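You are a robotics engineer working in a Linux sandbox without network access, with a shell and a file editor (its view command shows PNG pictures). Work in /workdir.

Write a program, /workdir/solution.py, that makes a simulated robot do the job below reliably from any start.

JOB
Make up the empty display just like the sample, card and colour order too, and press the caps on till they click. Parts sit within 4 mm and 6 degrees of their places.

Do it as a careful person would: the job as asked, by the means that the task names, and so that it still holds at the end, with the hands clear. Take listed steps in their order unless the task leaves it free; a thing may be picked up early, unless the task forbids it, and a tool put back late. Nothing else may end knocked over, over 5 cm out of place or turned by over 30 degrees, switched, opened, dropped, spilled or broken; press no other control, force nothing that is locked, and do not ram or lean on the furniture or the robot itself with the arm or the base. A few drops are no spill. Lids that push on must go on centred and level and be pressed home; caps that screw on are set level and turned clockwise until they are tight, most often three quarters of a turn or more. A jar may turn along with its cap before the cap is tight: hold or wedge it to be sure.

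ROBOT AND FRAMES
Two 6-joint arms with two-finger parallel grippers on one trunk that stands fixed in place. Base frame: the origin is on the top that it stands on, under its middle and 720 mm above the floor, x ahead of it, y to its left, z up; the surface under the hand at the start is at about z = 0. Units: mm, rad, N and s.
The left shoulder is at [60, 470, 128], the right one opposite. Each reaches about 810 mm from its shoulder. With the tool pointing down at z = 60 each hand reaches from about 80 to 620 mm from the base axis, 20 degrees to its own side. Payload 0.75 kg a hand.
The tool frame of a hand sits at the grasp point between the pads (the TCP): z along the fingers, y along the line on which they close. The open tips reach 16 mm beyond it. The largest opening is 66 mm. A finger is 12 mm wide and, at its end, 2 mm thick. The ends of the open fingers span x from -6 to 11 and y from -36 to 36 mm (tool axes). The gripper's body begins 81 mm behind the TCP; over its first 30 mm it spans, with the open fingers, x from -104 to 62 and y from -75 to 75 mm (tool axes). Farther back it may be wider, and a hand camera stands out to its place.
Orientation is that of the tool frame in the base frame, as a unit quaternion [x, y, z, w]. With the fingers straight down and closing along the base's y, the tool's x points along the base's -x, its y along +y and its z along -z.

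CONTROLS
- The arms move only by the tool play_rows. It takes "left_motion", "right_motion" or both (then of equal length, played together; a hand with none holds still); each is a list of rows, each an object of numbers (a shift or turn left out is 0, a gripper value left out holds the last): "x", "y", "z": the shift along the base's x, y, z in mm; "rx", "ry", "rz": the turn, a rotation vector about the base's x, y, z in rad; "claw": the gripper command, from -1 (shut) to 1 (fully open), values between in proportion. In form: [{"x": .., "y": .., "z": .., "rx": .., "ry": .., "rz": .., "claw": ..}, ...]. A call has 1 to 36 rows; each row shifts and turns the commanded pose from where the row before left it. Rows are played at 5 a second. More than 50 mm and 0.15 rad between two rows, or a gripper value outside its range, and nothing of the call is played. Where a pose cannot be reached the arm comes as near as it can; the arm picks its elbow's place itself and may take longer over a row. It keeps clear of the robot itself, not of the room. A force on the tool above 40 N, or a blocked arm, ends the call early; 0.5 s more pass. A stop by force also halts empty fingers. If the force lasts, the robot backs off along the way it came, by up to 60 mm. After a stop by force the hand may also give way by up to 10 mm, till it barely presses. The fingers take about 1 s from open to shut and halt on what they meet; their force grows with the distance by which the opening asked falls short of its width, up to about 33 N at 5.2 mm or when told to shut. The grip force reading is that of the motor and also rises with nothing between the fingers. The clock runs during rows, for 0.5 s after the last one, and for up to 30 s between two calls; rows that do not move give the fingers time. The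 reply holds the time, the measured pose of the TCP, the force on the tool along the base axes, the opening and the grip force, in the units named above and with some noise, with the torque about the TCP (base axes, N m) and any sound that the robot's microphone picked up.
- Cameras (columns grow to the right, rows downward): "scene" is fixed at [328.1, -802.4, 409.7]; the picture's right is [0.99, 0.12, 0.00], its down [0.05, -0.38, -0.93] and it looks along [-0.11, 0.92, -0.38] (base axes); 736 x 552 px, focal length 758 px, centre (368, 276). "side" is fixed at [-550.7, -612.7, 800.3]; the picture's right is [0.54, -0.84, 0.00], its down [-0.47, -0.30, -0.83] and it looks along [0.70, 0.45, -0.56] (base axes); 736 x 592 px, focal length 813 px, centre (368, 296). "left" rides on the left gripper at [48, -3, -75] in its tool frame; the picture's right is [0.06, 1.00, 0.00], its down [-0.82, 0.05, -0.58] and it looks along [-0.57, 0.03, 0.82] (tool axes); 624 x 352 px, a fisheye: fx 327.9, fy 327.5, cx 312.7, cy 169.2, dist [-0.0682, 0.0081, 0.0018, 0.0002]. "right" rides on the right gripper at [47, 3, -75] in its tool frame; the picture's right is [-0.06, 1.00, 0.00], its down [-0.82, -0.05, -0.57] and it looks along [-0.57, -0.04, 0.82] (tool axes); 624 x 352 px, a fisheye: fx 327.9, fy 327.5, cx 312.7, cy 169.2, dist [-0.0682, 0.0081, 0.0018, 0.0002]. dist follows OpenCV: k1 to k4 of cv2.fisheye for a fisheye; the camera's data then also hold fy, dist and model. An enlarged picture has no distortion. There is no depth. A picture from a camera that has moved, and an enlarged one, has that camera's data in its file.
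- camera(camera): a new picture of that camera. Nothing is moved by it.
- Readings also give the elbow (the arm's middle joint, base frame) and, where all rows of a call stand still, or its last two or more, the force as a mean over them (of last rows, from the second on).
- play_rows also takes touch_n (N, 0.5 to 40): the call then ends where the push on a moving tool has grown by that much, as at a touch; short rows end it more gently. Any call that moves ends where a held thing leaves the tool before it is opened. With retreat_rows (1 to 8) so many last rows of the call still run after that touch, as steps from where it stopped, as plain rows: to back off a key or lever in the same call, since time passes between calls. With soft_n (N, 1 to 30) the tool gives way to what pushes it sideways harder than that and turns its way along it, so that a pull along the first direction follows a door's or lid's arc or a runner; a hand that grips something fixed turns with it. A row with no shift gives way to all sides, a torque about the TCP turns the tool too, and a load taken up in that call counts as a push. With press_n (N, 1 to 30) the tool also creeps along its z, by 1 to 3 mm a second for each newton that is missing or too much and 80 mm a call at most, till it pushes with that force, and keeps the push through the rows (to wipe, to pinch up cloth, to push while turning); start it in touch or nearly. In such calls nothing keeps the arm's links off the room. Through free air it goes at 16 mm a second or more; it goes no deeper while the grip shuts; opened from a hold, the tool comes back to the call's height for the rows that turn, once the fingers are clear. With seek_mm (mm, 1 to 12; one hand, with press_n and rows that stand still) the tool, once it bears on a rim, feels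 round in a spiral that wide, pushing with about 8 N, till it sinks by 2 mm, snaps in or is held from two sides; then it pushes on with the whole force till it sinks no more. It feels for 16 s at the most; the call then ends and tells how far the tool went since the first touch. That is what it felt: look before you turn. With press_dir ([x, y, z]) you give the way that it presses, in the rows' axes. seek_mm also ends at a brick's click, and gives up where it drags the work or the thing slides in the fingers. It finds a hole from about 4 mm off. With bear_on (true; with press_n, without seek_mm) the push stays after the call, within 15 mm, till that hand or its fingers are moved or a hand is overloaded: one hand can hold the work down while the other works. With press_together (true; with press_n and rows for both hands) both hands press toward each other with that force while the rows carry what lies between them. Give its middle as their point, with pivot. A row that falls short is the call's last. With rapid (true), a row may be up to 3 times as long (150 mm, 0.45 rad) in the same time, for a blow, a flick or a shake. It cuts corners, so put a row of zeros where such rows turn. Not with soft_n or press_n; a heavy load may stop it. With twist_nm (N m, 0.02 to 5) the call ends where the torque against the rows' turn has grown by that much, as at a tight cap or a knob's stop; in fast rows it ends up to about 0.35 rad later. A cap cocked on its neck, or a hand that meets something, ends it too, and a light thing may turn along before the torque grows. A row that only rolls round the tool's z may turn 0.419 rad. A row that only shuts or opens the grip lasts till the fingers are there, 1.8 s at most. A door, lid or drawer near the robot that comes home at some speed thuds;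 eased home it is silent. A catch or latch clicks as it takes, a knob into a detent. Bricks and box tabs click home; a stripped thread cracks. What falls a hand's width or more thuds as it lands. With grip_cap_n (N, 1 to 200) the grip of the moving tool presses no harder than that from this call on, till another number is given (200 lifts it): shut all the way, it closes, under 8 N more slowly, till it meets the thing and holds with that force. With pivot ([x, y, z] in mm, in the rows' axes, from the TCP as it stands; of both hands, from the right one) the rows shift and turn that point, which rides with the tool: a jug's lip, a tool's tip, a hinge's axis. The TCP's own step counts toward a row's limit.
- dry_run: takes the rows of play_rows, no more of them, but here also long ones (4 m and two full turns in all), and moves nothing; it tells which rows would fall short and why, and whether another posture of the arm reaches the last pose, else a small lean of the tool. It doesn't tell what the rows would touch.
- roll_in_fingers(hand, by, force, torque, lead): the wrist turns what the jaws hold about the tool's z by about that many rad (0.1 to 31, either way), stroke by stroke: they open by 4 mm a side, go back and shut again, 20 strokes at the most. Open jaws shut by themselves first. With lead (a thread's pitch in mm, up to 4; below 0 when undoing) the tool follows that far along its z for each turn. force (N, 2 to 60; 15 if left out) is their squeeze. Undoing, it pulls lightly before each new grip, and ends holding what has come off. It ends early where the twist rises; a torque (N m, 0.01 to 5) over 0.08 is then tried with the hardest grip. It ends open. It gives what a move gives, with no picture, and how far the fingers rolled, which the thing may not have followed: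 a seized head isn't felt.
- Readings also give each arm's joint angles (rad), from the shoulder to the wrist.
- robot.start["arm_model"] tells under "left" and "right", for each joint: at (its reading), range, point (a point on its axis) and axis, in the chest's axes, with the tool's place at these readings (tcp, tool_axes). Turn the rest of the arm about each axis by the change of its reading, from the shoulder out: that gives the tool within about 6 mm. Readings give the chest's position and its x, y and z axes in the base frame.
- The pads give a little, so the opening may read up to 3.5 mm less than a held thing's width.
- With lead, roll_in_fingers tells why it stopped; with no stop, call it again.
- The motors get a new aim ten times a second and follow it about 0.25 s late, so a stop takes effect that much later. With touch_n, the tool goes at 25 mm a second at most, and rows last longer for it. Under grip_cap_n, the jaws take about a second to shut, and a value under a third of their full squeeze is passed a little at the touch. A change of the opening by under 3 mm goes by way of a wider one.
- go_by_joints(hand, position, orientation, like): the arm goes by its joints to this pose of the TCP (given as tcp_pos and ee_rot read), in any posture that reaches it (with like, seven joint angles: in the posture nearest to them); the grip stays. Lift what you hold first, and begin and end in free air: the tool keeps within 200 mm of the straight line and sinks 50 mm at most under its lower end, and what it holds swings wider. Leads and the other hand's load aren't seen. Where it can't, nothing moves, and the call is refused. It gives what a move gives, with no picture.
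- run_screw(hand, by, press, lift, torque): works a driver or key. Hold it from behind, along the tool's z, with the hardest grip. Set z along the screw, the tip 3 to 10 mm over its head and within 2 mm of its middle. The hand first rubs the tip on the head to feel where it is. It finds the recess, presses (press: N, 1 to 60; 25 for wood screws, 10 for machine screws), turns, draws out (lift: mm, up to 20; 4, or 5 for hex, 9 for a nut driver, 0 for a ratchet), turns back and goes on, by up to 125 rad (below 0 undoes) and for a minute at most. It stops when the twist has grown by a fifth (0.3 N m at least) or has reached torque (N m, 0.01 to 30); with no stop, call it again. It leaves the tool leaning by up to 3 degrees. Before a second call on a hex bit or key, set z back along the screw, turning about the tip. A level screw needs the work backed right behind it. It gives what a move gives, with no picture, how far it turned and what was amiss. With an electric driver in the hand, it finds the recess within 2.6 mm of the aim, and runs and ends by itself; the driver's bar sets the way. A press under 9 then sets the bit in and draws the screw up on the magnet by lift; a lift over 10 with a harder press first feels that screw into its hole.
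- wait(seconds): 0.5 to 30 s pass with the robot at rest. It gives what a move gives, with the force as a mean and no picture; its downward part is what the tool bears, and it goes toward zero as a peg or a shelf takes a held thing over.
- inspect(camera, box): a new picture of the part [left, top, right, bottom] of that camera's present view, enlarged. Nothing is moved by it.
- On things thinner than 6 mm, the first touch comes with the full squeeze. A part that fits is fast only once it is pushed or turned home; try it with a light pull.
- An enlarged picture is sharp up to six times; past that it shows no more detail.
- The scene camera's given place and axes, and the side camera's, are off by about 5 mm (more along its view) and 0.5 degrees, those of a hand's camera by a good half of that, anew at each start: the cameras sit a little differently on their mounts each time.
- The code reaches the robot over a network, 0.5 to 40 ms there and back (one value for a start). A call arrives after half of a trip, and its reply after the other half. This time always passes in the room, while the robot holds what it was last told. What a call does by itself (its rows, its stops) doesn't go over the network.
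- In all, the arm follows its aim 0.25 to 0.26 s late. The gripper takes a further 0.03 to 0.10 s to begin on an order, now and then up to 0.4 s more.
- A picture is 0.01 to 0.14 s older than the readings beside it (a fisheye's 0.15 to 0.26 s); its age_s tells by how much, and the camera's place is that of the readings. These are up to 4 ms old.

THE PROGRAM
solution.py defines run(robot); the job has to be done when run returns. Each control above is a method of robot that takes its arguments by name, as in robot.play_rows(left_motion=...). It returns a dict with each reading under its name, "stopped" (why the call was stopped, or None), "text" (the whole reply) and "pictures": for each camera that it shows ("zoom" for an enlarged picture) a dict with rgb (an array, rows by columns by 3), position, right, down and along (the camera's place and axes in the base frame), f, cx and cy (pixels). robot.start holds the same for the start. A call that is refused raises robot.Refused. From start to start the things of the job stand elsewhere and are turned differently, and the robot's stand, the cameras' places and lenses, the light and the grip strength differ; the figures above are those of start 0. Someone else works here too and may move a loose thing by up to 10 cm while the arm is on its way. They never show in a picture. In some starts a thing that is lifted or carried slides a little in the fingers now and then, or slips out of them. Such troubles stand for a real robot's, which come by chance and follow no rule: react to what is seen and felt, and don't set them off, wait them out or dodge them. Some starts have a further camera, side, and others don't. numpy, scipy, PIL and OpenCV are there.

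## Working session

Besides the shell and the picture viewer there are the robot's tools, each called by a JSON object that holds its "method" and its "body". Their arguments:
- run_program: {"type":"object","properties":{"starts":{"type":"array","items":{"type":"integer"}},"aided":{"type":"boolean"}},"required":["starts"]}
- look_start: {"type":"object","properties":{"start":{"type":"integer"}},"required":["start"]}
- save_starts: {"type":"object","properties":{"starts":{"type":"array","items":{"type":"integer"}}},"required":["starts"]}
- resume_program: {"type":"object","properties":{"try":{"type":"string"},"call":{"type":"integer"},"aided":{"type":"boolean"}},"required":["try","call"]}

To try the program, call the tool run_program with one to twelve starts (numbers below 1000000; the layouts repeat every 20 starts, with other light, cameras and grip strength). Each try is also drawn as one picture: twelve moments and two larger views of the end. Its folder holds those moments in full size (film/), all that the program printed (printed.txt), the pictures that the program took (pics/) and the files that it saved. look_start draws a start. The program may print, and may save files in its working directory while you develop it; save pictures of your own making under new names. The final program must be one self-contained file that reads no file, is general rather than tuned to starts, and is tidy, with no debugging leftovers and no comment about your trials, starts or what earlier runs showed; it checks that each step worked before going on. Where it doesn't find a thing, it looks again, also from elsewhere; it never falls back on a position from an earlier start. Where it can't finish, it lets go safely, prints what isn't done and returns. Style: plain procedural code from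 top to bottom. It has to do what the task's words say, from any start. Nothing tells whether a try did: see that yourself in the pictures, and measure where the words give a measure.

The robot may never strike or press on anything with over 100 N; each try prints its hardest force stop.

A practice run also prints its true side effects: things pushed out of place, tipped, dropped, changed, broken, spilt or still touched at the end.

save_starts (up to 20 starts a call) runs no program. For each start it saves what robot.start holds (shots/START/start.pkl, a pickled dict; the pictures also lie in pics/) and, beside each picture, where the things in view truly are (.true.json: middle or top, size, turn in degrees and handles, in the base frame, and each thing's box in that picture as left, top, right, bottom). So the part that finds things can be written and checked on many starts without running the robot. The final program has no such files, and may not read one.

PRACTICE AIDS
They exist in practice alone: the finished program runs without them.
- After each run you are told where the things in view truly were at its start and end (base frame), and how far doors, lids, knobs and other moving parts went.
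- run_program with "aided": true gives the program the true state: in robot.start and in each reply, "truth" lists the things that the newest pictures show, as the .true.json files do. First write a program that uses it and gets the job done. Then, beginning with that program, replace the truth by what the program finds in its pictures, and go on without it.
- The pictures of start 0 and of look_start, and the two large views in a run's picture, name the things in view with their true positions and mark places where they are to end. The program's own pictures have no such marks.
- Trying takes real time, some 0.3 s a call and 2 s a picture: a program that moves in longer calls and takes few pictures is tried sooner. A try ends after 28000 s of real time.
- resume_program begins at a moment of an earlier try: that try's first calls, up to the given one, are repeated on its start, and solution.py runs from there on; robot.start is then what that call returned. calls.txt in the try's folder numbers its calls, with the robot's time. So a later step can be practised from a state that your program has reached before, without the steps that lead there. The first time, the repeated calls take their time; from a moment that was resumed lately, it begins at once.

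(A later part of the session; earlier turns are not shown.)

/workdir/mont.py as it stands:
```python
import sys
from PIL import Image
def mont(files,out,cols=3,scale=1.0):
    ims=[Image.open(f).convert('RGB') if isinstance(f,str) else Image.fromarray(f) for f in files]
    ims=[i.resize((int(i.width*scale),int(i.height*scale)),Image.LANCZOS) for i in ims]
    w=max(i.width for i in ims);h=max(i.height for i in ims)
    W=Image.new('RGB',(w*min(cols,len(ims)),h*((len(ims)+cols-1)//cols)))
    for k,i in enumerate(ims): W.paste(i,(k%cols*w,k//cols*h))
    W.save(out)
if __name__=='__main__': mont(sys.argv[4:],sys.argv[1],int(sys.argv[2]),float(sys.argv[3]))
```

```bash
cd /workdir && for d in runs/018_start* runs/021_start* runs/022_start*; do n=$(grep -n "PLAN card" $d/log.txt | head -1 | cut -d: -f1); echo "$d $(grep 'PLAN card' $d/log.txt | head -1 | cut -d' ' -f5-) blocked=$(grep -c 'BLOCKED card' $d/log.txt) trouble=$(tail -n +$n $d/log.txt | grep -c TROUBLE)"; grep -E "swung" $d/log.txt | cut -c1-150 | sed 's/^/      /'; done
```

```text
runs/018_start10 0.01 0.01 left -0.00 [  2.5   0.  139. ] blocked=0 trouble=0
      [509 827s] swung [[ 59.19   0.55 -15.69] [-60.8    0.74 -16.27]]
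runs/018_start11 0.56 0.56 left 40.00 [  7.06   0.   135.52] blocked=2 trouble=0
      [484 811s] swung [[ 60.85  -0.83 -12.2 ] [-59.15  -0.46 -11.63]]
runs/018_start12 1.72 1.72 right 40.00 [ 53.06   0.   135.52] blocked=0 trouble=0
      [532 888s] swung [[ 59.41  -0.69  -7.18] [-60.58  -0.35  -8.27]]
runs/018_start13 0.01 0.01 left -0.00 [ -2.5  -0.  139. ] blocked=3 trouble=0
      [504 854s] swung [[ 59.39   0.83  -9.64] [-60.6    0.21 -10.87]]
runs/018_start14 0.01 0.01 left -0.00 [  2.5   0.  139. ] blocked=0 trouble=0
      [521 850s] swung [[ 60.26   0.18  -5.59] [-59.74  -0.02  -4.73]]
runs/018_start15 0.01 0.01 left -0.00 [ -2.5  -0.  139. ] blocked=0 trouble=0
      [469 766s] swung [[ 58.81  -0.4  -11.34] [-61.19  -0.05 -11.53]]
runs/018_start16 0.02 0.02 left 10.00 [  3.85   0.   138.44] blocked=0 trouble=0
      [469 783s] swung [[ 61.07  -0.83  -8.55] [-58.93  -1.4   -8.31]]
runs/018_start17 0.01 0.01 left -0.00 [ -2.5  -0.  139. ] blocked=5 trouble=0
      [633 950s] swung [[ 60.47   0.05 -11.26] [-59.53  -0.18 -11.46]]
runs/018_start18 0.01 0.01 left -0.00 [  2.5   0.  139. ] blocked=1 trouble=0
      [539 916s] swung [[ 60.88  -1.11  -6.83] [-59.12  -0.79  -6.58]]
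runs/018_start19 0.01 0.01 left -0.00 [  2.5   0.  139. ] blocked=0 trouble=0
      [522 870s] swung [[ 60.65  -1.06 -10.67] [-59.35  -1.76  -9.99]]
runs/018_start22 0.01 0.01 left -0.00 [  2.5   0.  139. ] blocked=0 trouble=0
      [456 734s] swung [[ 59.36  -0.51  -8.07] [-60.64  -0.4   -8.4 ]]
runs/018_start9 0.02 0.02 left 10.00 [ -3.85  -0.   138.44] blocked=0 trouble=0
      [598 969s] swung [[ 59.38   0.3   -7.82] [-60.62   0.02  -8.32]]
runs/021_start20 inf 3.45 left 40.00 [-30.06  -0.   135.52] blocked=2 trouble=0
      [532 857s] swung [[ 64.76   1.86  -3.04] [-55.15   2.3   -7.79]]
runs/021_start21 0.02 0.02 left 10.00 [ -3.85  -0.   138.44] blocked=1 trouble=0
      [500 884s] swung [[ 60.69  -0.38 -10.69] [-59.3    0.63 -11.61]]
runs/021_start23 inf 3.96 left 40.00 [-30.06  -0.   135.52] blocked=0 trouble=0
      [494 806s] swung [[ 57.2   -0.8  -11.62] [-62.8   -0.31 -10.89]]
runs/021_start24 0.10 0.10 left 20.00 [ -5.09  -0.   137.66] blocked=2 trouble=0
      [487 792s] swung [[ 59.54   0.53  -9.02] [-60.46   0.65  -9.43]]
runs/021_start25 0.31 0.31 left 10.00 [  3.85   0.   138.44] blocked=0 trouble=0
      [491 785s] swung [[ 58.44  -1.25  -7.6 ] [-61.53  -3.39  -6.48]]
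runs/021_start26 0.54 0.54 left 40.00 [ -7.06  -0.   135.52] blocked=0 trouble=0
      [465 775s] swung [[ 53.76   1.69 -11.37] [-66.21   1.24  -8.57]]
runs/021_start27 0.25 0.25 left 20.00 [  5.09   0.   137.66] blocked=1 trouble=0
      [715 1289s] swung [[ 61.67  -1.26 -10.13] [-58.33  -0.95  -9.92]]
runs/021_start28 0.15 0.15 left -10.00 [  1.07   0.   139.31] blocked=0 trouble=0
      [573 924s] swung [[ 57.7   -0.27 -14.48] [-62.3    0.13 -14.04]]
runs/021_start29 0.02 0.02 left 10.00 [ -3.85  -0.   138.44] blocked=0 trouble=1
      [507 823s] swung [[ 60.56   0.35  -9.43] [-59.41   0.9  -11.98]]
runs/021_start30 0.01 0.01 left -0.00 [  2.5   0.  139. ] blocked=1 trouble=0
      [498 791s] swung [[ 59.19  -2.13 -11.08] [-60.79  -0.26 -12.71]]
runs/021_start31 0.54 0.54 left 40.00 [  7.06   0.   135.52] blocked=0 trouble=0
      [531 901s] swung [[ 60.71  -1.76  -9.26] [-59.29  -1.45  -8.81]]
runs/021_start32 1.72 1.72 right 40.00 [ 53.06   0.   135.52] blocked=0 trouble=1
      [482 800s] swung [[ 54.75  -0.1   -0.61] [-65.22   1.61   1.68]]
      [546 926s] swung [[ 63.46  -3.44  -8.62] [-56.5   -5.24 -11.5 ]]
runs/022_start1040 inf 3.45 left 40.00 [-30.06  -0.   135.52] blocked=0 trouble=7
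      [494 833s] swung [[ 44.41  -1.02  -9.93] [-74.76  -1.48   4.09]]
runs/022_start2041 0.02 0.02 left 10.00 [ -3.85  -0.   138.44] blocked=0 trouble=0
      [548 972s] swung [[ 64.14   2.15 -10.27] [-55.85   1.02 -11.53]]
runs/022_start3042 0.01 0.01 left -0.00 [  2.5   0.  139. ] blocked=0 trouble=0
      [478 766s] swung [[ 57.36   0.73  -9.86] [-62.64   0.94 -10.73]]
runs/022_start33 0.01 0.01 left -0.00 [ -2.5  -0.  139. ] blocked=1 trouble=0
      [500 846s] swung [[ 58.95   0.74 -13.22] [-61.05   0.6  -13.78]]
runs/022_start34 0.01 0.01 left -0.00 [  2.5   0.  139. ] blocked=3 trouble=3
      [486 794s] swung [[ 59.88  -0.22  -3.14] [-60.11  -0.36  -5.02]]
      [568 943s] swung [[ 52.24  -0.66  -8.84] [-67.44  -0.49  -0.08]]
      [642 1081s] swung [[ 55.59   0.1   -8.41] [-64.2   -0.6   -1.43]]
      [718 1220s] swung [[ 62.63  -0.55  -7.25] [-57.35  -0.84  -9.06]]
runs/022_start35 0.01 0.01 left -0.00 [ -2.5  -0.  139. ] blocked=0 trouble=0
      [467 770s] swung [[ 59.37  -0.25  -7.76] [-60.63  -0.53  -7.05]]
runs/022_start36 0.02 0.02 left 10.00 [  3.85   0.   138.44] blocked=3 trouble=0
      [540 864s] swung [[ 63.26  -0.24  -8.76] [-56.71   0.54 -11.37]]
runs/022_start37 0.01 0.01 left -0.00 [ -2.5  -0.  139. ] blocked=1 trouble=0
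      [509 825s] swung [[ 57.07   0.38  -9.4 ] [-62.93   0.65 -10.09]]
runs/022_start38 0.01 0.01 left -0.00 [  2.5   0.  139. ] blocked=0 trouble=0
      [567 943s] swung [[ 62.42  -0.82  -8.54] [-57.57   0.77  -8.81]]
runs/022_start39 0.01 0.01 left -0.00 [  2.5   0.  139. ] blocked=1 trouble=0
      [534 862s] swung [[ 61.02   2.26  -6.99] [-58.97   0.24  -6.63]]
runs/022_start4047 0.33 0.33 left 30.00 [  6.17   0.   136.68] blocked=6 trouble=0
      [555 854s] swung [[ 65.15  -1.57  -7.77] [-54.81  -1.9  -10.87]]
runs/022_start5044 0.12 0.12 left 20.00 [ -5.09  -0.   137.66] blocked=0 trouble=0
      [475 785s] swung [[ 59.52   0.68  -3.32] [-60.47   0.62  -4.41]]
```

```bash
cd /workdir && n=$(grep -n "PLAN card" runs/022_start1040/log.txt | head -1 | cut -d: -f1); tail -n +$n runs/022_start1040/log.txt | grep -v -E "settle|TEXT" | cut -c1-190 | head -70
```

```text
[442 731s] PLAN card inf 3.45 left 40.00 [-30.06  -0.   135.52]
[444 741s]   fit holder 0.89 80 [-1.3  -1.12  0.14  0.    0.   -0.28]
[444 741s]   fit card 0.73 55 [ 0.01  0.07 -0.01 -0.98  0.   -0.08]
[448 746s]   fit card 0.54 71 [-0.01 -0.02 -0.    0.22 -0.   -0.02]
[451 750s] gripped card 1.60
[455 758s] watch right 1.56 [180.  50. 315.] 300.00
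[457 763s]   held card 0.91 170 [-6.21  1.02 -7.39  1.25  2.44  0.32]
[464 781s] gripped card 1.40
[471 804s] watch left 1.63 [45. 50.  0.] 300.00
[474 809s]   block right 0.71 77 [ 0.2  -0.56  0.92  0.03  0.    0.06]
[474 809s]   block left 0.88 440 [ 3.82  1.59  1.    0.13 -0.41 -0.39]
[474 809s]   wider 0.80 (0.80 0.67 0.75 0.77 0.72 0.83 0.68)
[474 809s]   held card 0.80 172 [-6.69 -2.88 -3.89 -1.27  1.8   0.51]
[481 818s]   block right 0.55 107 [ 0.21  0.4   0.08  0.01 -0.02 -0.03]
[481 818s]   block left 0.83 353 [ 3.26  0.96  0.41  0.06 -0.27 -0.43]
[481 818s]   wider 0.60 (0.83 0.61 0.83 0.85 0.62 0.66 0.65)
[481 818s]   held card 0.85 151 [ 3.18  0.72 -7.24  0.45 -0.58 -0.12]
[486 824s] dip from [-55.44  -1.66   4.48]
[487 826s] dip to [-54.35  -0.89  -2.49]
[488 828s] dip to [-52.55  -1.93 -10.97]
[489 829s] swing [[ 57.21   0.54   3.27] [-62.17   1.21  -8.87]]
[490 830s] swing [[ 57.29  -0.44   3.42] [-62.09  -0.42  -8.77]]
[491 832s] swing [[ 57.66  -0.62  -1.35] [-62.18  -1.23  -7.44]]
[492 833s] swing [[ 60.32  -2.03  -7.3 ] [-59.68  -2.36  -7.7 ]]
[494 833s]   block right 0.54 105 [-1.05 -0.79  0.21 -0.06  0.25  0.35]
[494 833s]   block left 0.77 348 [-0.09 -0.08  0.2   0.01  0.01 -0.  ]
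[494 833s]   held card 0.94 137 [-15.56   0.88   4.85   0.38   6.91   0.07]
[494 833s] swung [[ 44.41  -1.02  -9.93] [-74.76  -1.48   4.09]]
[494 833s] going in [-15.18  -1.25  23.08   0.02   6.71   0.21]
[495 836s] going in [ 1.98 -1.61 10.48 -0.32  0.39  0.31]
[497 838s] going in [ 4.18 -7.23  6.98 -0.42  0.38  1.  ]
[499 841s] going in [ 8.22 -7.53  3.32 -0.29 -0.33  1.17]
[505 847s]   block right 0.56 98 [-2.63 -0.7  -0.25 -0.06  0.24  0.34]
[505 847s]   block left 0.76 307 [-0.22 -0.08 -0.   -0.05  0.01  0.04]
[505 847s]   fit card 0.27 94 [-0.02 -0.06 -1.48  1.4  -0.02  0.05]
[505 847s] TROUBLE the card does not sit in its place
[540 920s]   fit block 0.79 553 [-2.55 -0.83  0.39 -0.05  0.21  0.27]
[540 920s]   fit cone rack 0.94 343 [-0.24  1.39 -0.57  0.01  0.14  0.1 ]
[540 920s]   fit holder 0.89 356 [ 2.29 -0.89 -0.52 -0.02 -0.    0.38]
[540 920s]   fit tube rack 0.89 686 [ 1.34  0.35 -0.91 -0.   -0.07  0.63]
[540 920s] watch right 1.75 [270.  38. 270.] 300.00
[543 928s]   fit block 0.95 283 [-0.11  0.67 -0.9   0.05  0.16  0.05]
[543 928s]   fit card 0.03 150 [-0.   -0.03  1.11  0.36 -0.01 -0.01]
[543 928s] watch left 1.83 [195.  50. 180.] 300.00
[546 936s]   fit holder 0.86 178 [-2.5   2.54  0.04  0.06 -0.02 -0.24]
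[546 936s]   fit card 0.01 137 [ 0.01 -0.   -0.    0.01  0.   -0.  ]
[546 936s] LOST card False
[546 936s] TROUBLE the card is not found
[578 998s]   fit block 0.62 784 [-0.26  0.22 -1.74 -0.03 -0.14  0.02]
[578 998s]   fit cone rack 0.79 380 [ 0.22 -0.91 -0.12  0.04 -0.    0.04]
[578 998s]   fit holder 0.90 356 [ 1.88 -3.05  1.26 -0.05  0.02  0.06]
[578 998s]   fit tube rack 0.80 699 [ 0.39  0.18  0.79 -0.   -0.01  0.12]
[578 998s] watch right 2.23 [330.  50. 180.] 300.00
[581 1010s]   fit block 0.83 308 [-0.25 -0.06  1.03 -0.06  0.16  0.4 ]
[581 1010s]   fit card 0.06 126 [ 0.07  0.01  0.66  0.14  0.02 -0.02]
[581 1010s] watch left 1.50 [ 90.  25. 135.] 300.00
[584 1017s]   fit holder 0.62 194 [ 1.82  3.02 -0.24  0.07  0.01 -0.6 ]
[584 1017s]   fit card 0.02 132 [ 0.02  0.04  0.2   0.05 -0.   -0.03]
[584 1017s] LOST card False
[584 1017s] TROUBLE the card is not found
[616 1080s]   fit block 0.51 880 [ 1.16  0.07 -0.46  0.04 -0.16 -0.31]
[616 1080s]   fit cone rack 0.76 345 [-0.79 -0.25  0.44 -0.01  0.03 -0.1 ]
[616 1080s]   fit holder 0.80 383 [-2.15 -2.34 -0.49 -0.05 -0.02  0.54]
[616 1080s]   fit tube rack 0.84 730 [-0.32 -0.49 -0.51 -0.    0.01 -0.06]
[616 1080s] watch right 1.91 [240.  50. 180.] 300.00
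[619 1087s]   fit block 0.95 324 [-1.16 -0.1  -0.29  0.15  0.18  0.07]
[619 1087s]   fit card 0.08 120 [ 0.02 -0.13  1.84  1.72 -0.01 -0.04]
[619 1087s] watch left 1.46 [150.  38. 180.] 300.00
[622 1094s]   fit holder 0.82 195 [-1.31  2.75 -0.03  0.01 -0.04 -0.29]
[622 1094s]   fit card 0.27 139 [-0.02  0.01 -0.45  1.12  0.01  0.04]
```

```bash
cd /workdir && ls runs/022_start1040/dbg | grep -E "^04(7|8|9)|^050" ; python3 mont.py v/m.jpg 4 0.6 $(ls runs/022_start1040/dbg/* | grep -E "/04(7|8|9)|/050" | grep card)
```

```text
0474_215_block.jpg
0474_216_block.jpg
0474_217_card.jpg
0474_218_card.jpg
0481_219_block.jpg
0481_220_block.jpg
0481_221_card.jpg
0494_222_block.jpg
0494_223_block.jpg
0494_224_card.jpg
0505_225_block.jpg
0505_226_block.jpg
0505_227_card.jpg
```

```bash
cd /workdir && python3 mont.py v/m.jpg 3 0.85 $(ls runs/022_start1040/dbg/* | grep -E "/(0474_21[78]|0481_2(19|21)|0494_22[24]|0505_22[57])")
```

```text
(no output)
```

View /workdir/v/m.jpg

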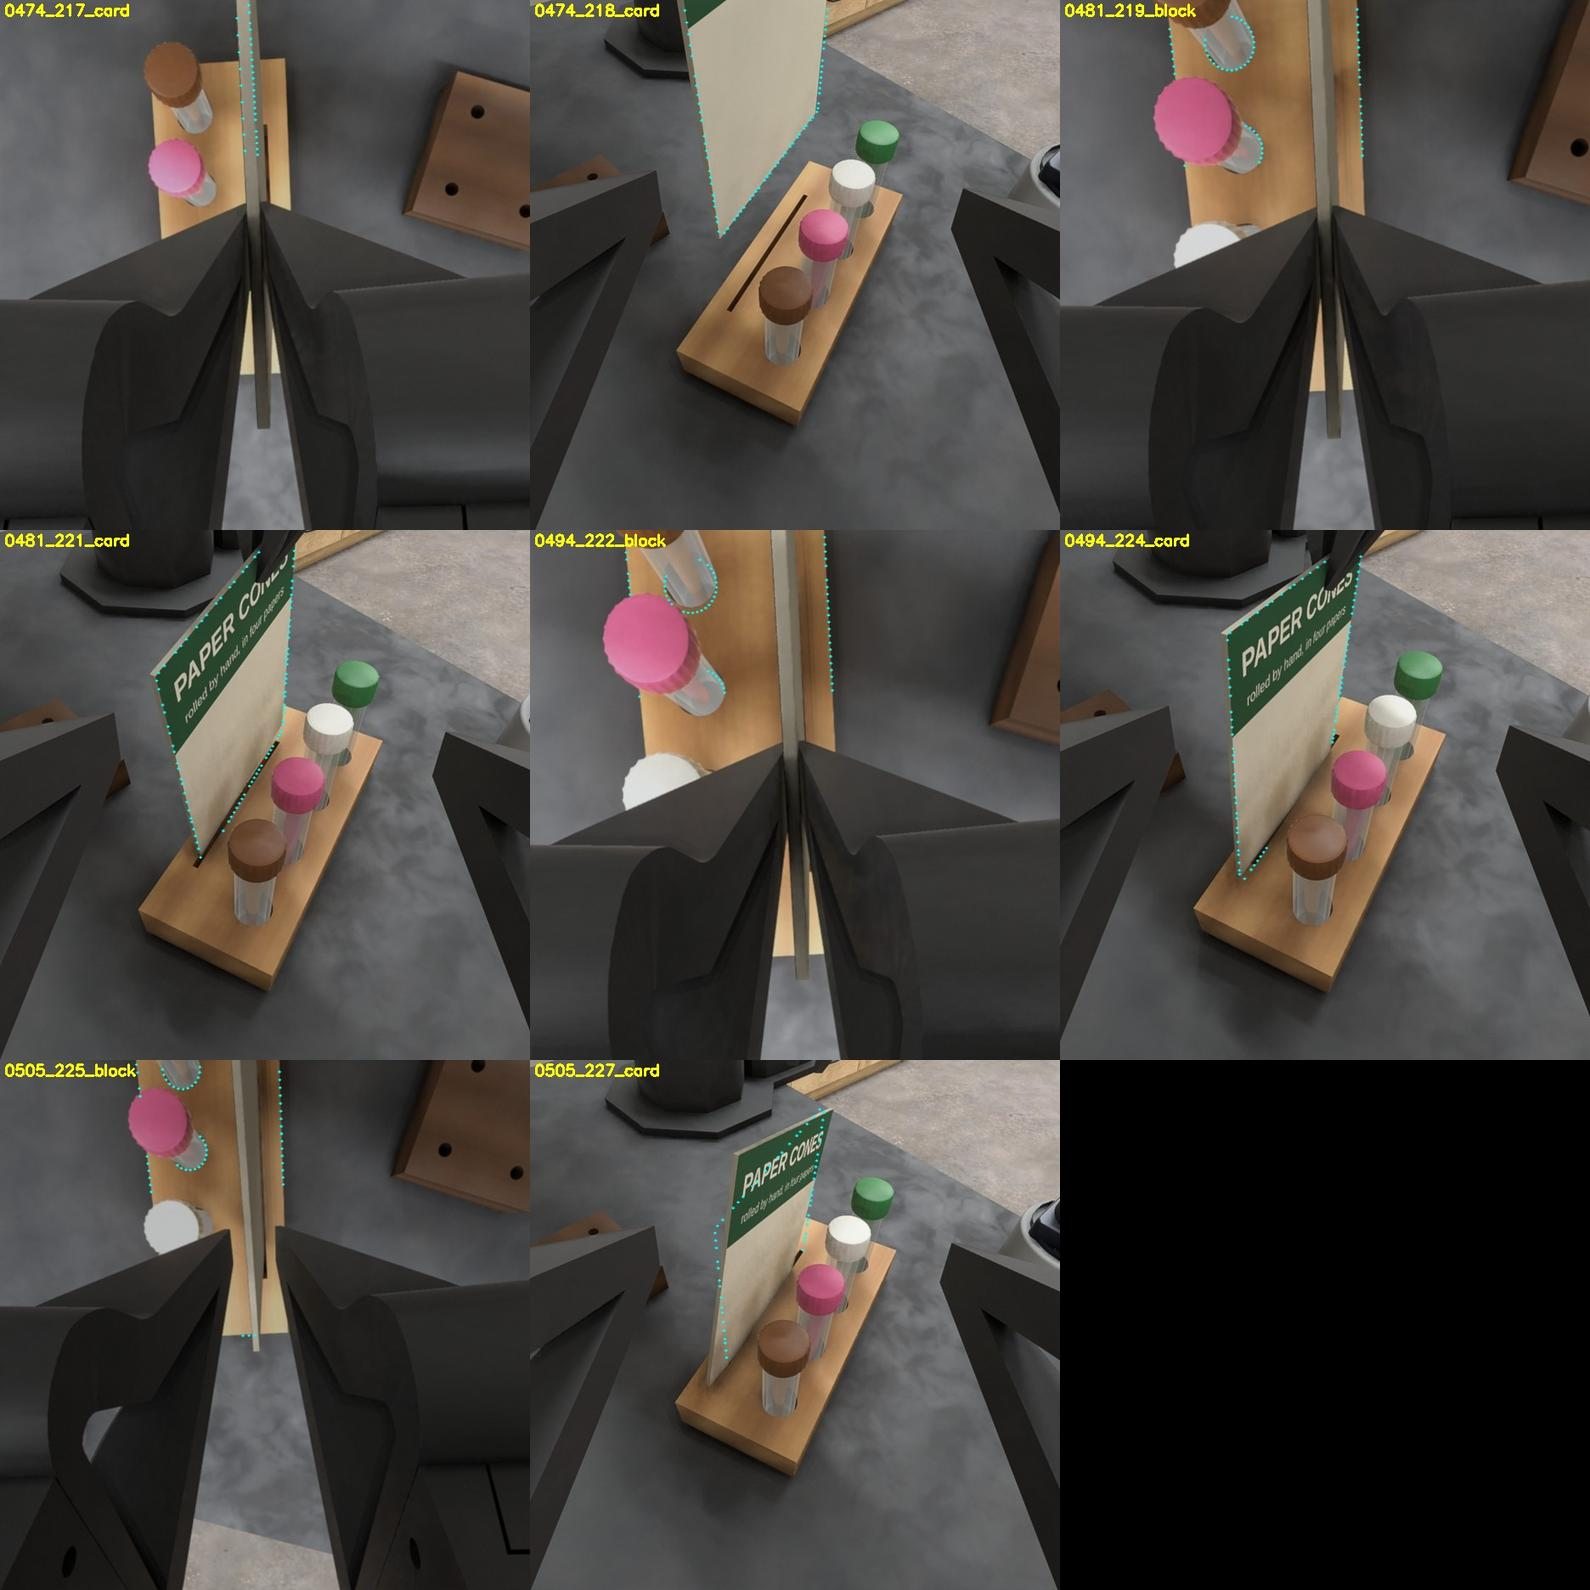

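```bash
cd /workdir && for d in runs/018_start* runs/021_start* runs/022_start*; do grep -B1 "BLOCKED card" $d/log.txt | grep "dip to" | sed "s|^|$d |" | cut -c6-100; done; n=$(grep -n "PLAN card" runs/022_start4047/log.txt | head -1 | cut -d: -f1); tail -n +$n runs/022_start4047/log.txt | grep -E "watch|block |held|BLOCKED" | cut -c1-120 | head -50
```

```text
018_start11 [459 785s] dip to [50.8   1.23 -2.31]
018_start11 [472 799s] dip to [51.18  3.35 -2.3 ]
018_start13 [467 812s] dip to [-45.13   0.85  -4.5 ]
018_start13 [478 825s] dip to [-48.18   0.83  -4.69]
018_start13 [490 839s] dip to [-49.99   4.11  -3.7 ]
018_start17 [566 875s] dip to [-49.61  -0.09  -3.2 ]
018_start17 [579 890s] dip to [-49.42   0.35  -3.54]
018_start17 [590 903s] dip to [-48.37  -0.2   -3.99]
018_start17 [602 917s] dip to [-44.8    2.4   -4.24]
018_start17 [614 931s] dip to [-50.52  -0.11  -3.16]
018_start18 [522 897s] dip to [46.95 -0.95 -1.64]
021_start20 [500 824s] dip to [-54.5   -0.69  -1.44]
021_start20 [514 838s] dip to [-54.86  -1.27  -1.48]
021_start21 [488 871s] dip to [45.29 -0.45 -4.97]
021_start24 [463 768s] dip to [-50.19  -2.7   -3.55]
021_start24 [471 776s] dip to [-52.49   0.86  -2.97]
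021_start27 [702 1277s] dip to [53.92  2.63 -0.76]
021_start30 [481 774s] dip to [-49.73   2.38  -0.33]
022_start33 [488 835s] dip to [-52.07  -0.51  -0.5 ]
022_start34 [551 926s] dip to [-51.04  -0.68  -3.46]
022_start34 [700 1202s] dip to [54.75  0.81  2.2 ]
022_start34 [705 1208s] dip to [55.42  2.23  0.89]
022_start36 [507 828s] dip to [50.92 -0.23  1.71]
022_start36 [518 841s] dip to [53.93  2.85 -3.67]
022_start36 [524 847s] dip to [49.66 -0.99  1.06]
022_start37 [490 805s] dip to [-51.49  -2.51   0.39]
022_start39 [523 852s] dip to [54.1   0.24  0.93]
022_start4047 [482 771s] dip to [51.92  1.44 -1.15]
022_start4047 [493 783s] dip to [53.66  1.34 -1.08]
022_start4047 [504 796s] dip to [49.21  1.34 -3.03]
022_start4047 [514 807s] dip to [52.21 -0.13 -1.28]
022_start4047 [526 821s] dip to [45.73  0.41 -4.33]
022_start4047 [537 835s] dip to [45.22  3.63 -4.63]
[466 750s] watch right 1.77 [330.  38. 180.] 300.00
[469 756s]   block left 0.65 57 [ 0.72 -0.66  0.05 -0.02  0.08 -0.05]
[469 756s]   block right 1.00 444 [ 1.15 -1.07 -1.17 -0.23 -0.33  0.26]
[469 756s]   held card 0.92 214 [ 3.45 -1.01 -0.42 -0.06  0.38 -0.18]
[476 763s]   block left 0.73 101 [ 0.03 -0.36 -1.02  0.01 -0.03  0.02]
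[476 763s]   block right 0.98 365 [ 1.07 -0.58 -0.02 -0.2  -0.27  0.16]
[476 763s]   held card 0.93 245 [-0.97 -0.28 -0.03 -0.02  0.1  -0.22]
[482 771s] BLOCKED card 0 0 0
[487 775s]   block left 0.74 102 [ 0.31 -0.21 -0.3  -0.    0.02 -0.07]
[487 775s]   block right 0.99 354 [ 1.04 -0.38  0.34 -0.22 -0.29  0.23]
[487 775s]   held card 0.94 220 [ 1.13  0.39 -0.31  0.17 -0.68 -0.08]
[493 783s] BLOCKED card 0 0.70 0.20
[497 785s]   block left 0.72 102 [-0.6   0.08 -0.15 -0.    0.    0.04]
[497 785s]   block right 0.99 365 [ 1.18 -0.49  0.55 -0.17 -0.26  0.17]
[497 785s]   held card 0.93 222 [ 0.94  0.01  0.12 -0.01 -0.27  0.03]
[504 796s] BLOCKED card 0 -0.70 -0.20
[510 800s]   block left 0.73 103 [ 0.03  0.1  -0.27  0.   -0.    0.02]
[510 800s]   block right 0.98 341 [ 1.5  -0.57  0.67 -0.18 -0.27  0.15]
[510 800s]   held card 0.92 217 [ 5.58  0.17  0.23  0.08 -2.66  0.01]
[514 807s] BLOCKED card 0.70 0 0.10
[519 810s]   block left 0.72 97 [-0.34 -0.18  0.34 -0.01  0.01 -0.01]
[519 810s]   block right 0.99 344 [ 1.78 -0.35  0.41 -0.17 -0.29  0.17]
[519 810s]   held card 0.82 233 [ 2.91 -0.17  0.17 -0.09 -1.25 -0.07]
[526 821s] BLOCKED card -0.70 0 -0.10
[530 824s]   block left 0.81 80 [ 0.72  0.34 -0.25  0.   -0.02  0.  ]
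[530 824s]   block right 0.99 335 [ 0.86 -0.69  0.5  -0.19 -0.28  0.14]
[530 824s]   held card 0.86 210 [ 8.3   0.4   0.72  0.15 -3.51  0.04]
[537 835s] BLOCKED card 0 1.50 0.20
[543 840s]   block left 0.89 62 [-0.36  0.05  0.09 -0.01  0.01  0.02]
[543 840s]   block right 0.98 357 [ 1.37 -0.79  0.66 -0.18 -0.35  0.09]
[543 840s]   held card 0.83 204 [ 7.37  0.83 -0.09  0.33 -3.53 -0.03]
[555 854s]   block left 0.82 83 [-0.05 -0.13 -0.01  0.   -0.    0.05]
[555 854s]   block right 0.98 312 [ 1.61 -0.7   0.83 -0.25 -0.31  0.11]
[555 854s]   held card 0.95 154 [ 3.49 -1.71 -0.29 -0.68 -1.65  0.17]
[565 866s]   block left 1.00 64 [-0.17 -0.05  0.27 -0.    0.   -0.09]
[565 866s]   block right 0.99 276 [ 1.64 -0.63  0.71 -0.24 -0.29  0.2 ]
```

```bash
cd /workdir && cat dev.py t23.py mkheld.py t28.py; df -h . | tail -1
```

```text
"offline helpers: K=load(); replay(K,'runs/NNN') re-runs the program on the logged replies"
import glob,pickle,sys,os,types,numpy as np,cv2,time
sys.path.insert(0,'/workdir')
from mont import mont
def load():
    os.makedirs('/workdir/v/rp',exist_ok=True);os.chdir('/workdir/v/rp');os.system('rm -rf dbg')
    m=types.ModuleType('core');src=''.join(open(f).read() for f in sorted(glob.glob('/workdir/src/[a-z]_*.py')))
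    open('/workdir/v/core.py','w').write(src);exec(compile(src,'/workdir/v/core.py','exec'),m.__dict__);return m
class End(BaseException): pass
class Replay:
    replay=1;Refused=KeyError
    def __init__(s,d,upto=10**9): s.f=open(f'/workdir/runs/{d}/replies.pkl','rb');s.start=pickle.load(s.f);s.n=0;s.upto=upto
    def __getattr__(s,name):
        def call(**k):
            if s.n>=s.upto: raise End
            try: n,kk,r=pickle.load(s.f)
            except EOFError: raise End
            s.n+=1
            if n!=name: print('replay diverged at',s.n,name,n);raise End
            return r
        return call
def replay(K,d,upto=10**9):
    try: K.run(Replay(d,upto))
    except End: pass
def replies(d):
    f=open(f'/workdir/runs/{d}/replies.pkl','rb');yield 'start',{},pickle.load(f)
    while True:
        try: yield pickle.load(f)
        except EOFError: return
def states(d):
    f=open(f'/workdir/runs/{d}/states.pkl','rb')
    while True:
        try: yield pickle.load(f)
        except EOFError: return
def restore(K,snap):
    for store,new in zip((K.arms,K.things,K.job),snap): store.clear();store.update(new)
    for t in K.things.values(): t['shapes']=K.shapes_of(t['kind'],t['colour'])
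def state_at(K,d,n):
    "restore the program's state as it was after n calls"
    restore(K,[s for s in states(d) if s[0]=='state' and s[1]==n][0][2])
def fits(K,d,want=lambda n,s:True):
    "yields (n, fit inputs) with the state restored"
    R=list(replies(d))
    for s in states(d):
        if s[0]=='fit' and want(s[1],s[3]):
            restore(K,s[2]);K._state['n']=s[1]
            for v in s[3]['views']: v.update(img=R[v['n']][2]['pictures']['zoom']['rgb'].astype(np.float32),gradients={})
            yield s[1],s[3]
"benchmark of measure_held: t23.py tag [kinds] [perturbations]"
from dev import *
import multiprocessing as mp,copy,zlib
cv2.setNumThreads(1)
K=load();K.fit=K._fit;SHOW=K.SHOW;K.SHOW=lambda *a,**k:None;K.log=lambda *a:None
tag=sys.argv[1];kinds=sys.argv[2].split(',');NP=int(sys.argv[3])
def one(f):
    res=[]
    for d,n,k,snap,s in pickle.load(open(f,'rb')):
        kind=snap[1][s['name']]['kind']
        if kind not in kinds or k: continue
        for v in s['views']: v.update(img=v['img'].astype(np.float32),gradients={})
        rng=np.random.default_rng(zlib.crc32(f'{d}{n}'.encode()));rows=[]
        for p in range(NP+1):
            restore(K,copy.deepcopy(snap));th=K.things[s['name']];hand=th['on'];arm=K.arms[hand];h0=arm['hold']
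            if p:
                G=K.shift(*K.GRIP_POINT);x,z,a=rng.uniform(-1,1,3)*((4,4,.15) if kind in('cap','cone') else (6,8,.15))
                arm['hold']=G@K.shift(x,0,z)@K.turn('y',a)@K.inv(G)@h0
            try: K.measure_held(hand,s['views'],s['spread']);off=K.untwist(K.inv(h0)@arm['hold'])
            except K.Trouble: off=np.full(6,np.nan)
            rows.append(off)
        res.append((d,n,s['name'],kind,np.array(rows)))
    return res
if __name__=='__main__':
    t=time.time()
    with mp.get_context('fork').Pool(2) as P: res=sum(P.map(one,sorted(glob.glob('/workdir/v/held/*.pkl')),1),[])
    pickle.dump(res,open(f'/workdir/v/bench_{tag}.pkl','wb'))
    for kind in kinds:
        R=[r for r in res if r[3]==kind];A=np.array([r[4] for r in R]);lat=np.hypot(A[...,0],A[...,1])
        print(kind,len(R),'plain: lat',np.nanpercentile(lat[:,0],[50,90,97]).round(1),'>4:',(lat[:,0]>4).sum(),'z>6:',(abs(A[:,0,2])>6).sum(),'trouble',np.isnan(lat[:,0]).sum(),end=' ')
        if NP:
            D=A[:,1:]-A[:,:1];l=np.hypot(D[...,0],D[...,1])
            print('| slid: lat>3: %.3f'%(l>3).mean(),'lat>6: %.3f'%(l>6).mean(),'z>4: %.3f'%(abs(D[...,2])>4).mean(),'trouble %.3f'%np.isnan(l).mean(),end='')
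        print();print('    ',[(r[0][1:3]+'s'+r[0][9:],r[1],round(float(x),1)) for r,x,z in zip(R,lat[:,0],A[:,0,2]) if not x<4 or abs(z)>6])
    print('time',int(time.time()-t))
"collect the first in-finger measurement of each carry into v/held/*.pkl"
from dev import *
import copy
K=load();os.makedirs('/workdir/v/held',exist_ok=True)
for d in sorted(sum([glob.glob(f'/workdir/runs/{r}_start*') for r in sys.argv[1:]],[])):
    d=os.path.basename(d);R=list(replies(d));out=[];seen={}
    for s in states(d):
        if s[0]=='fit' and s[3]['by'].startswith('fit/measure_held') and s[3]['start'] is None:
            k=seen[s[3]['name']]=seen.get(s[3]['name'],-1)+1
            if k<2:
                for v in s[3]['views']: v.update(img=R[v['n']][2]['pictures']['zoom']['rgb'])
                out.append((d,s[1],k,s[2],s[3]))
    pickle.dump(out,open(f'/workdir/v/held/{d}.pkl','wb'))
"refit and show crops: t28.py name-part run:n ..."
from dev import *
K=load();ims=[]
for a in sys.argv[2:]:
    d,n0=a.split(':')
    for n,s in fits(K,d,lambda n,s:n==int(n0) and s['name'].endswith(sys.argv[1])):
        th=K.things[s['name']];r=K._fit(th,s['views'],s['spread'],s['frame'],s['start'])
        for v in s['views']:
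            E=K.edges(v,th,r['T'],4)
            if not len(E): continue
            uv=K.in_picture(v,r['T'],E)[0];c=(uv.min(0)+uv.max(0))/2;h=np.ptp(uv,axis=0).max()/2+12;z=240/h
            im=cv2.warpAffine(v['img'].astype(np.uint8),np.array([[z,0,240-(c[0]-.5)*z-.5],[0,z,240-(c[1]-.5)*z-.5]]),(480,480),flags=cv2.INTER_CUBIC)
            for u in (uv-c)*z+240: cv2.circle(im,tuple(np.round(u-.5).astype(int).tolist()),2,(0,255,255),-1)
            cv2.putText(im,'%s %.2f'%(a,r['share']),(5,18),0,.6,(255,255,0),2);ims.append(im)
mont(ims,'/workdir/v/m.jpg',4,1.)
/dev/vda        252G   17G   65G  21% /
```

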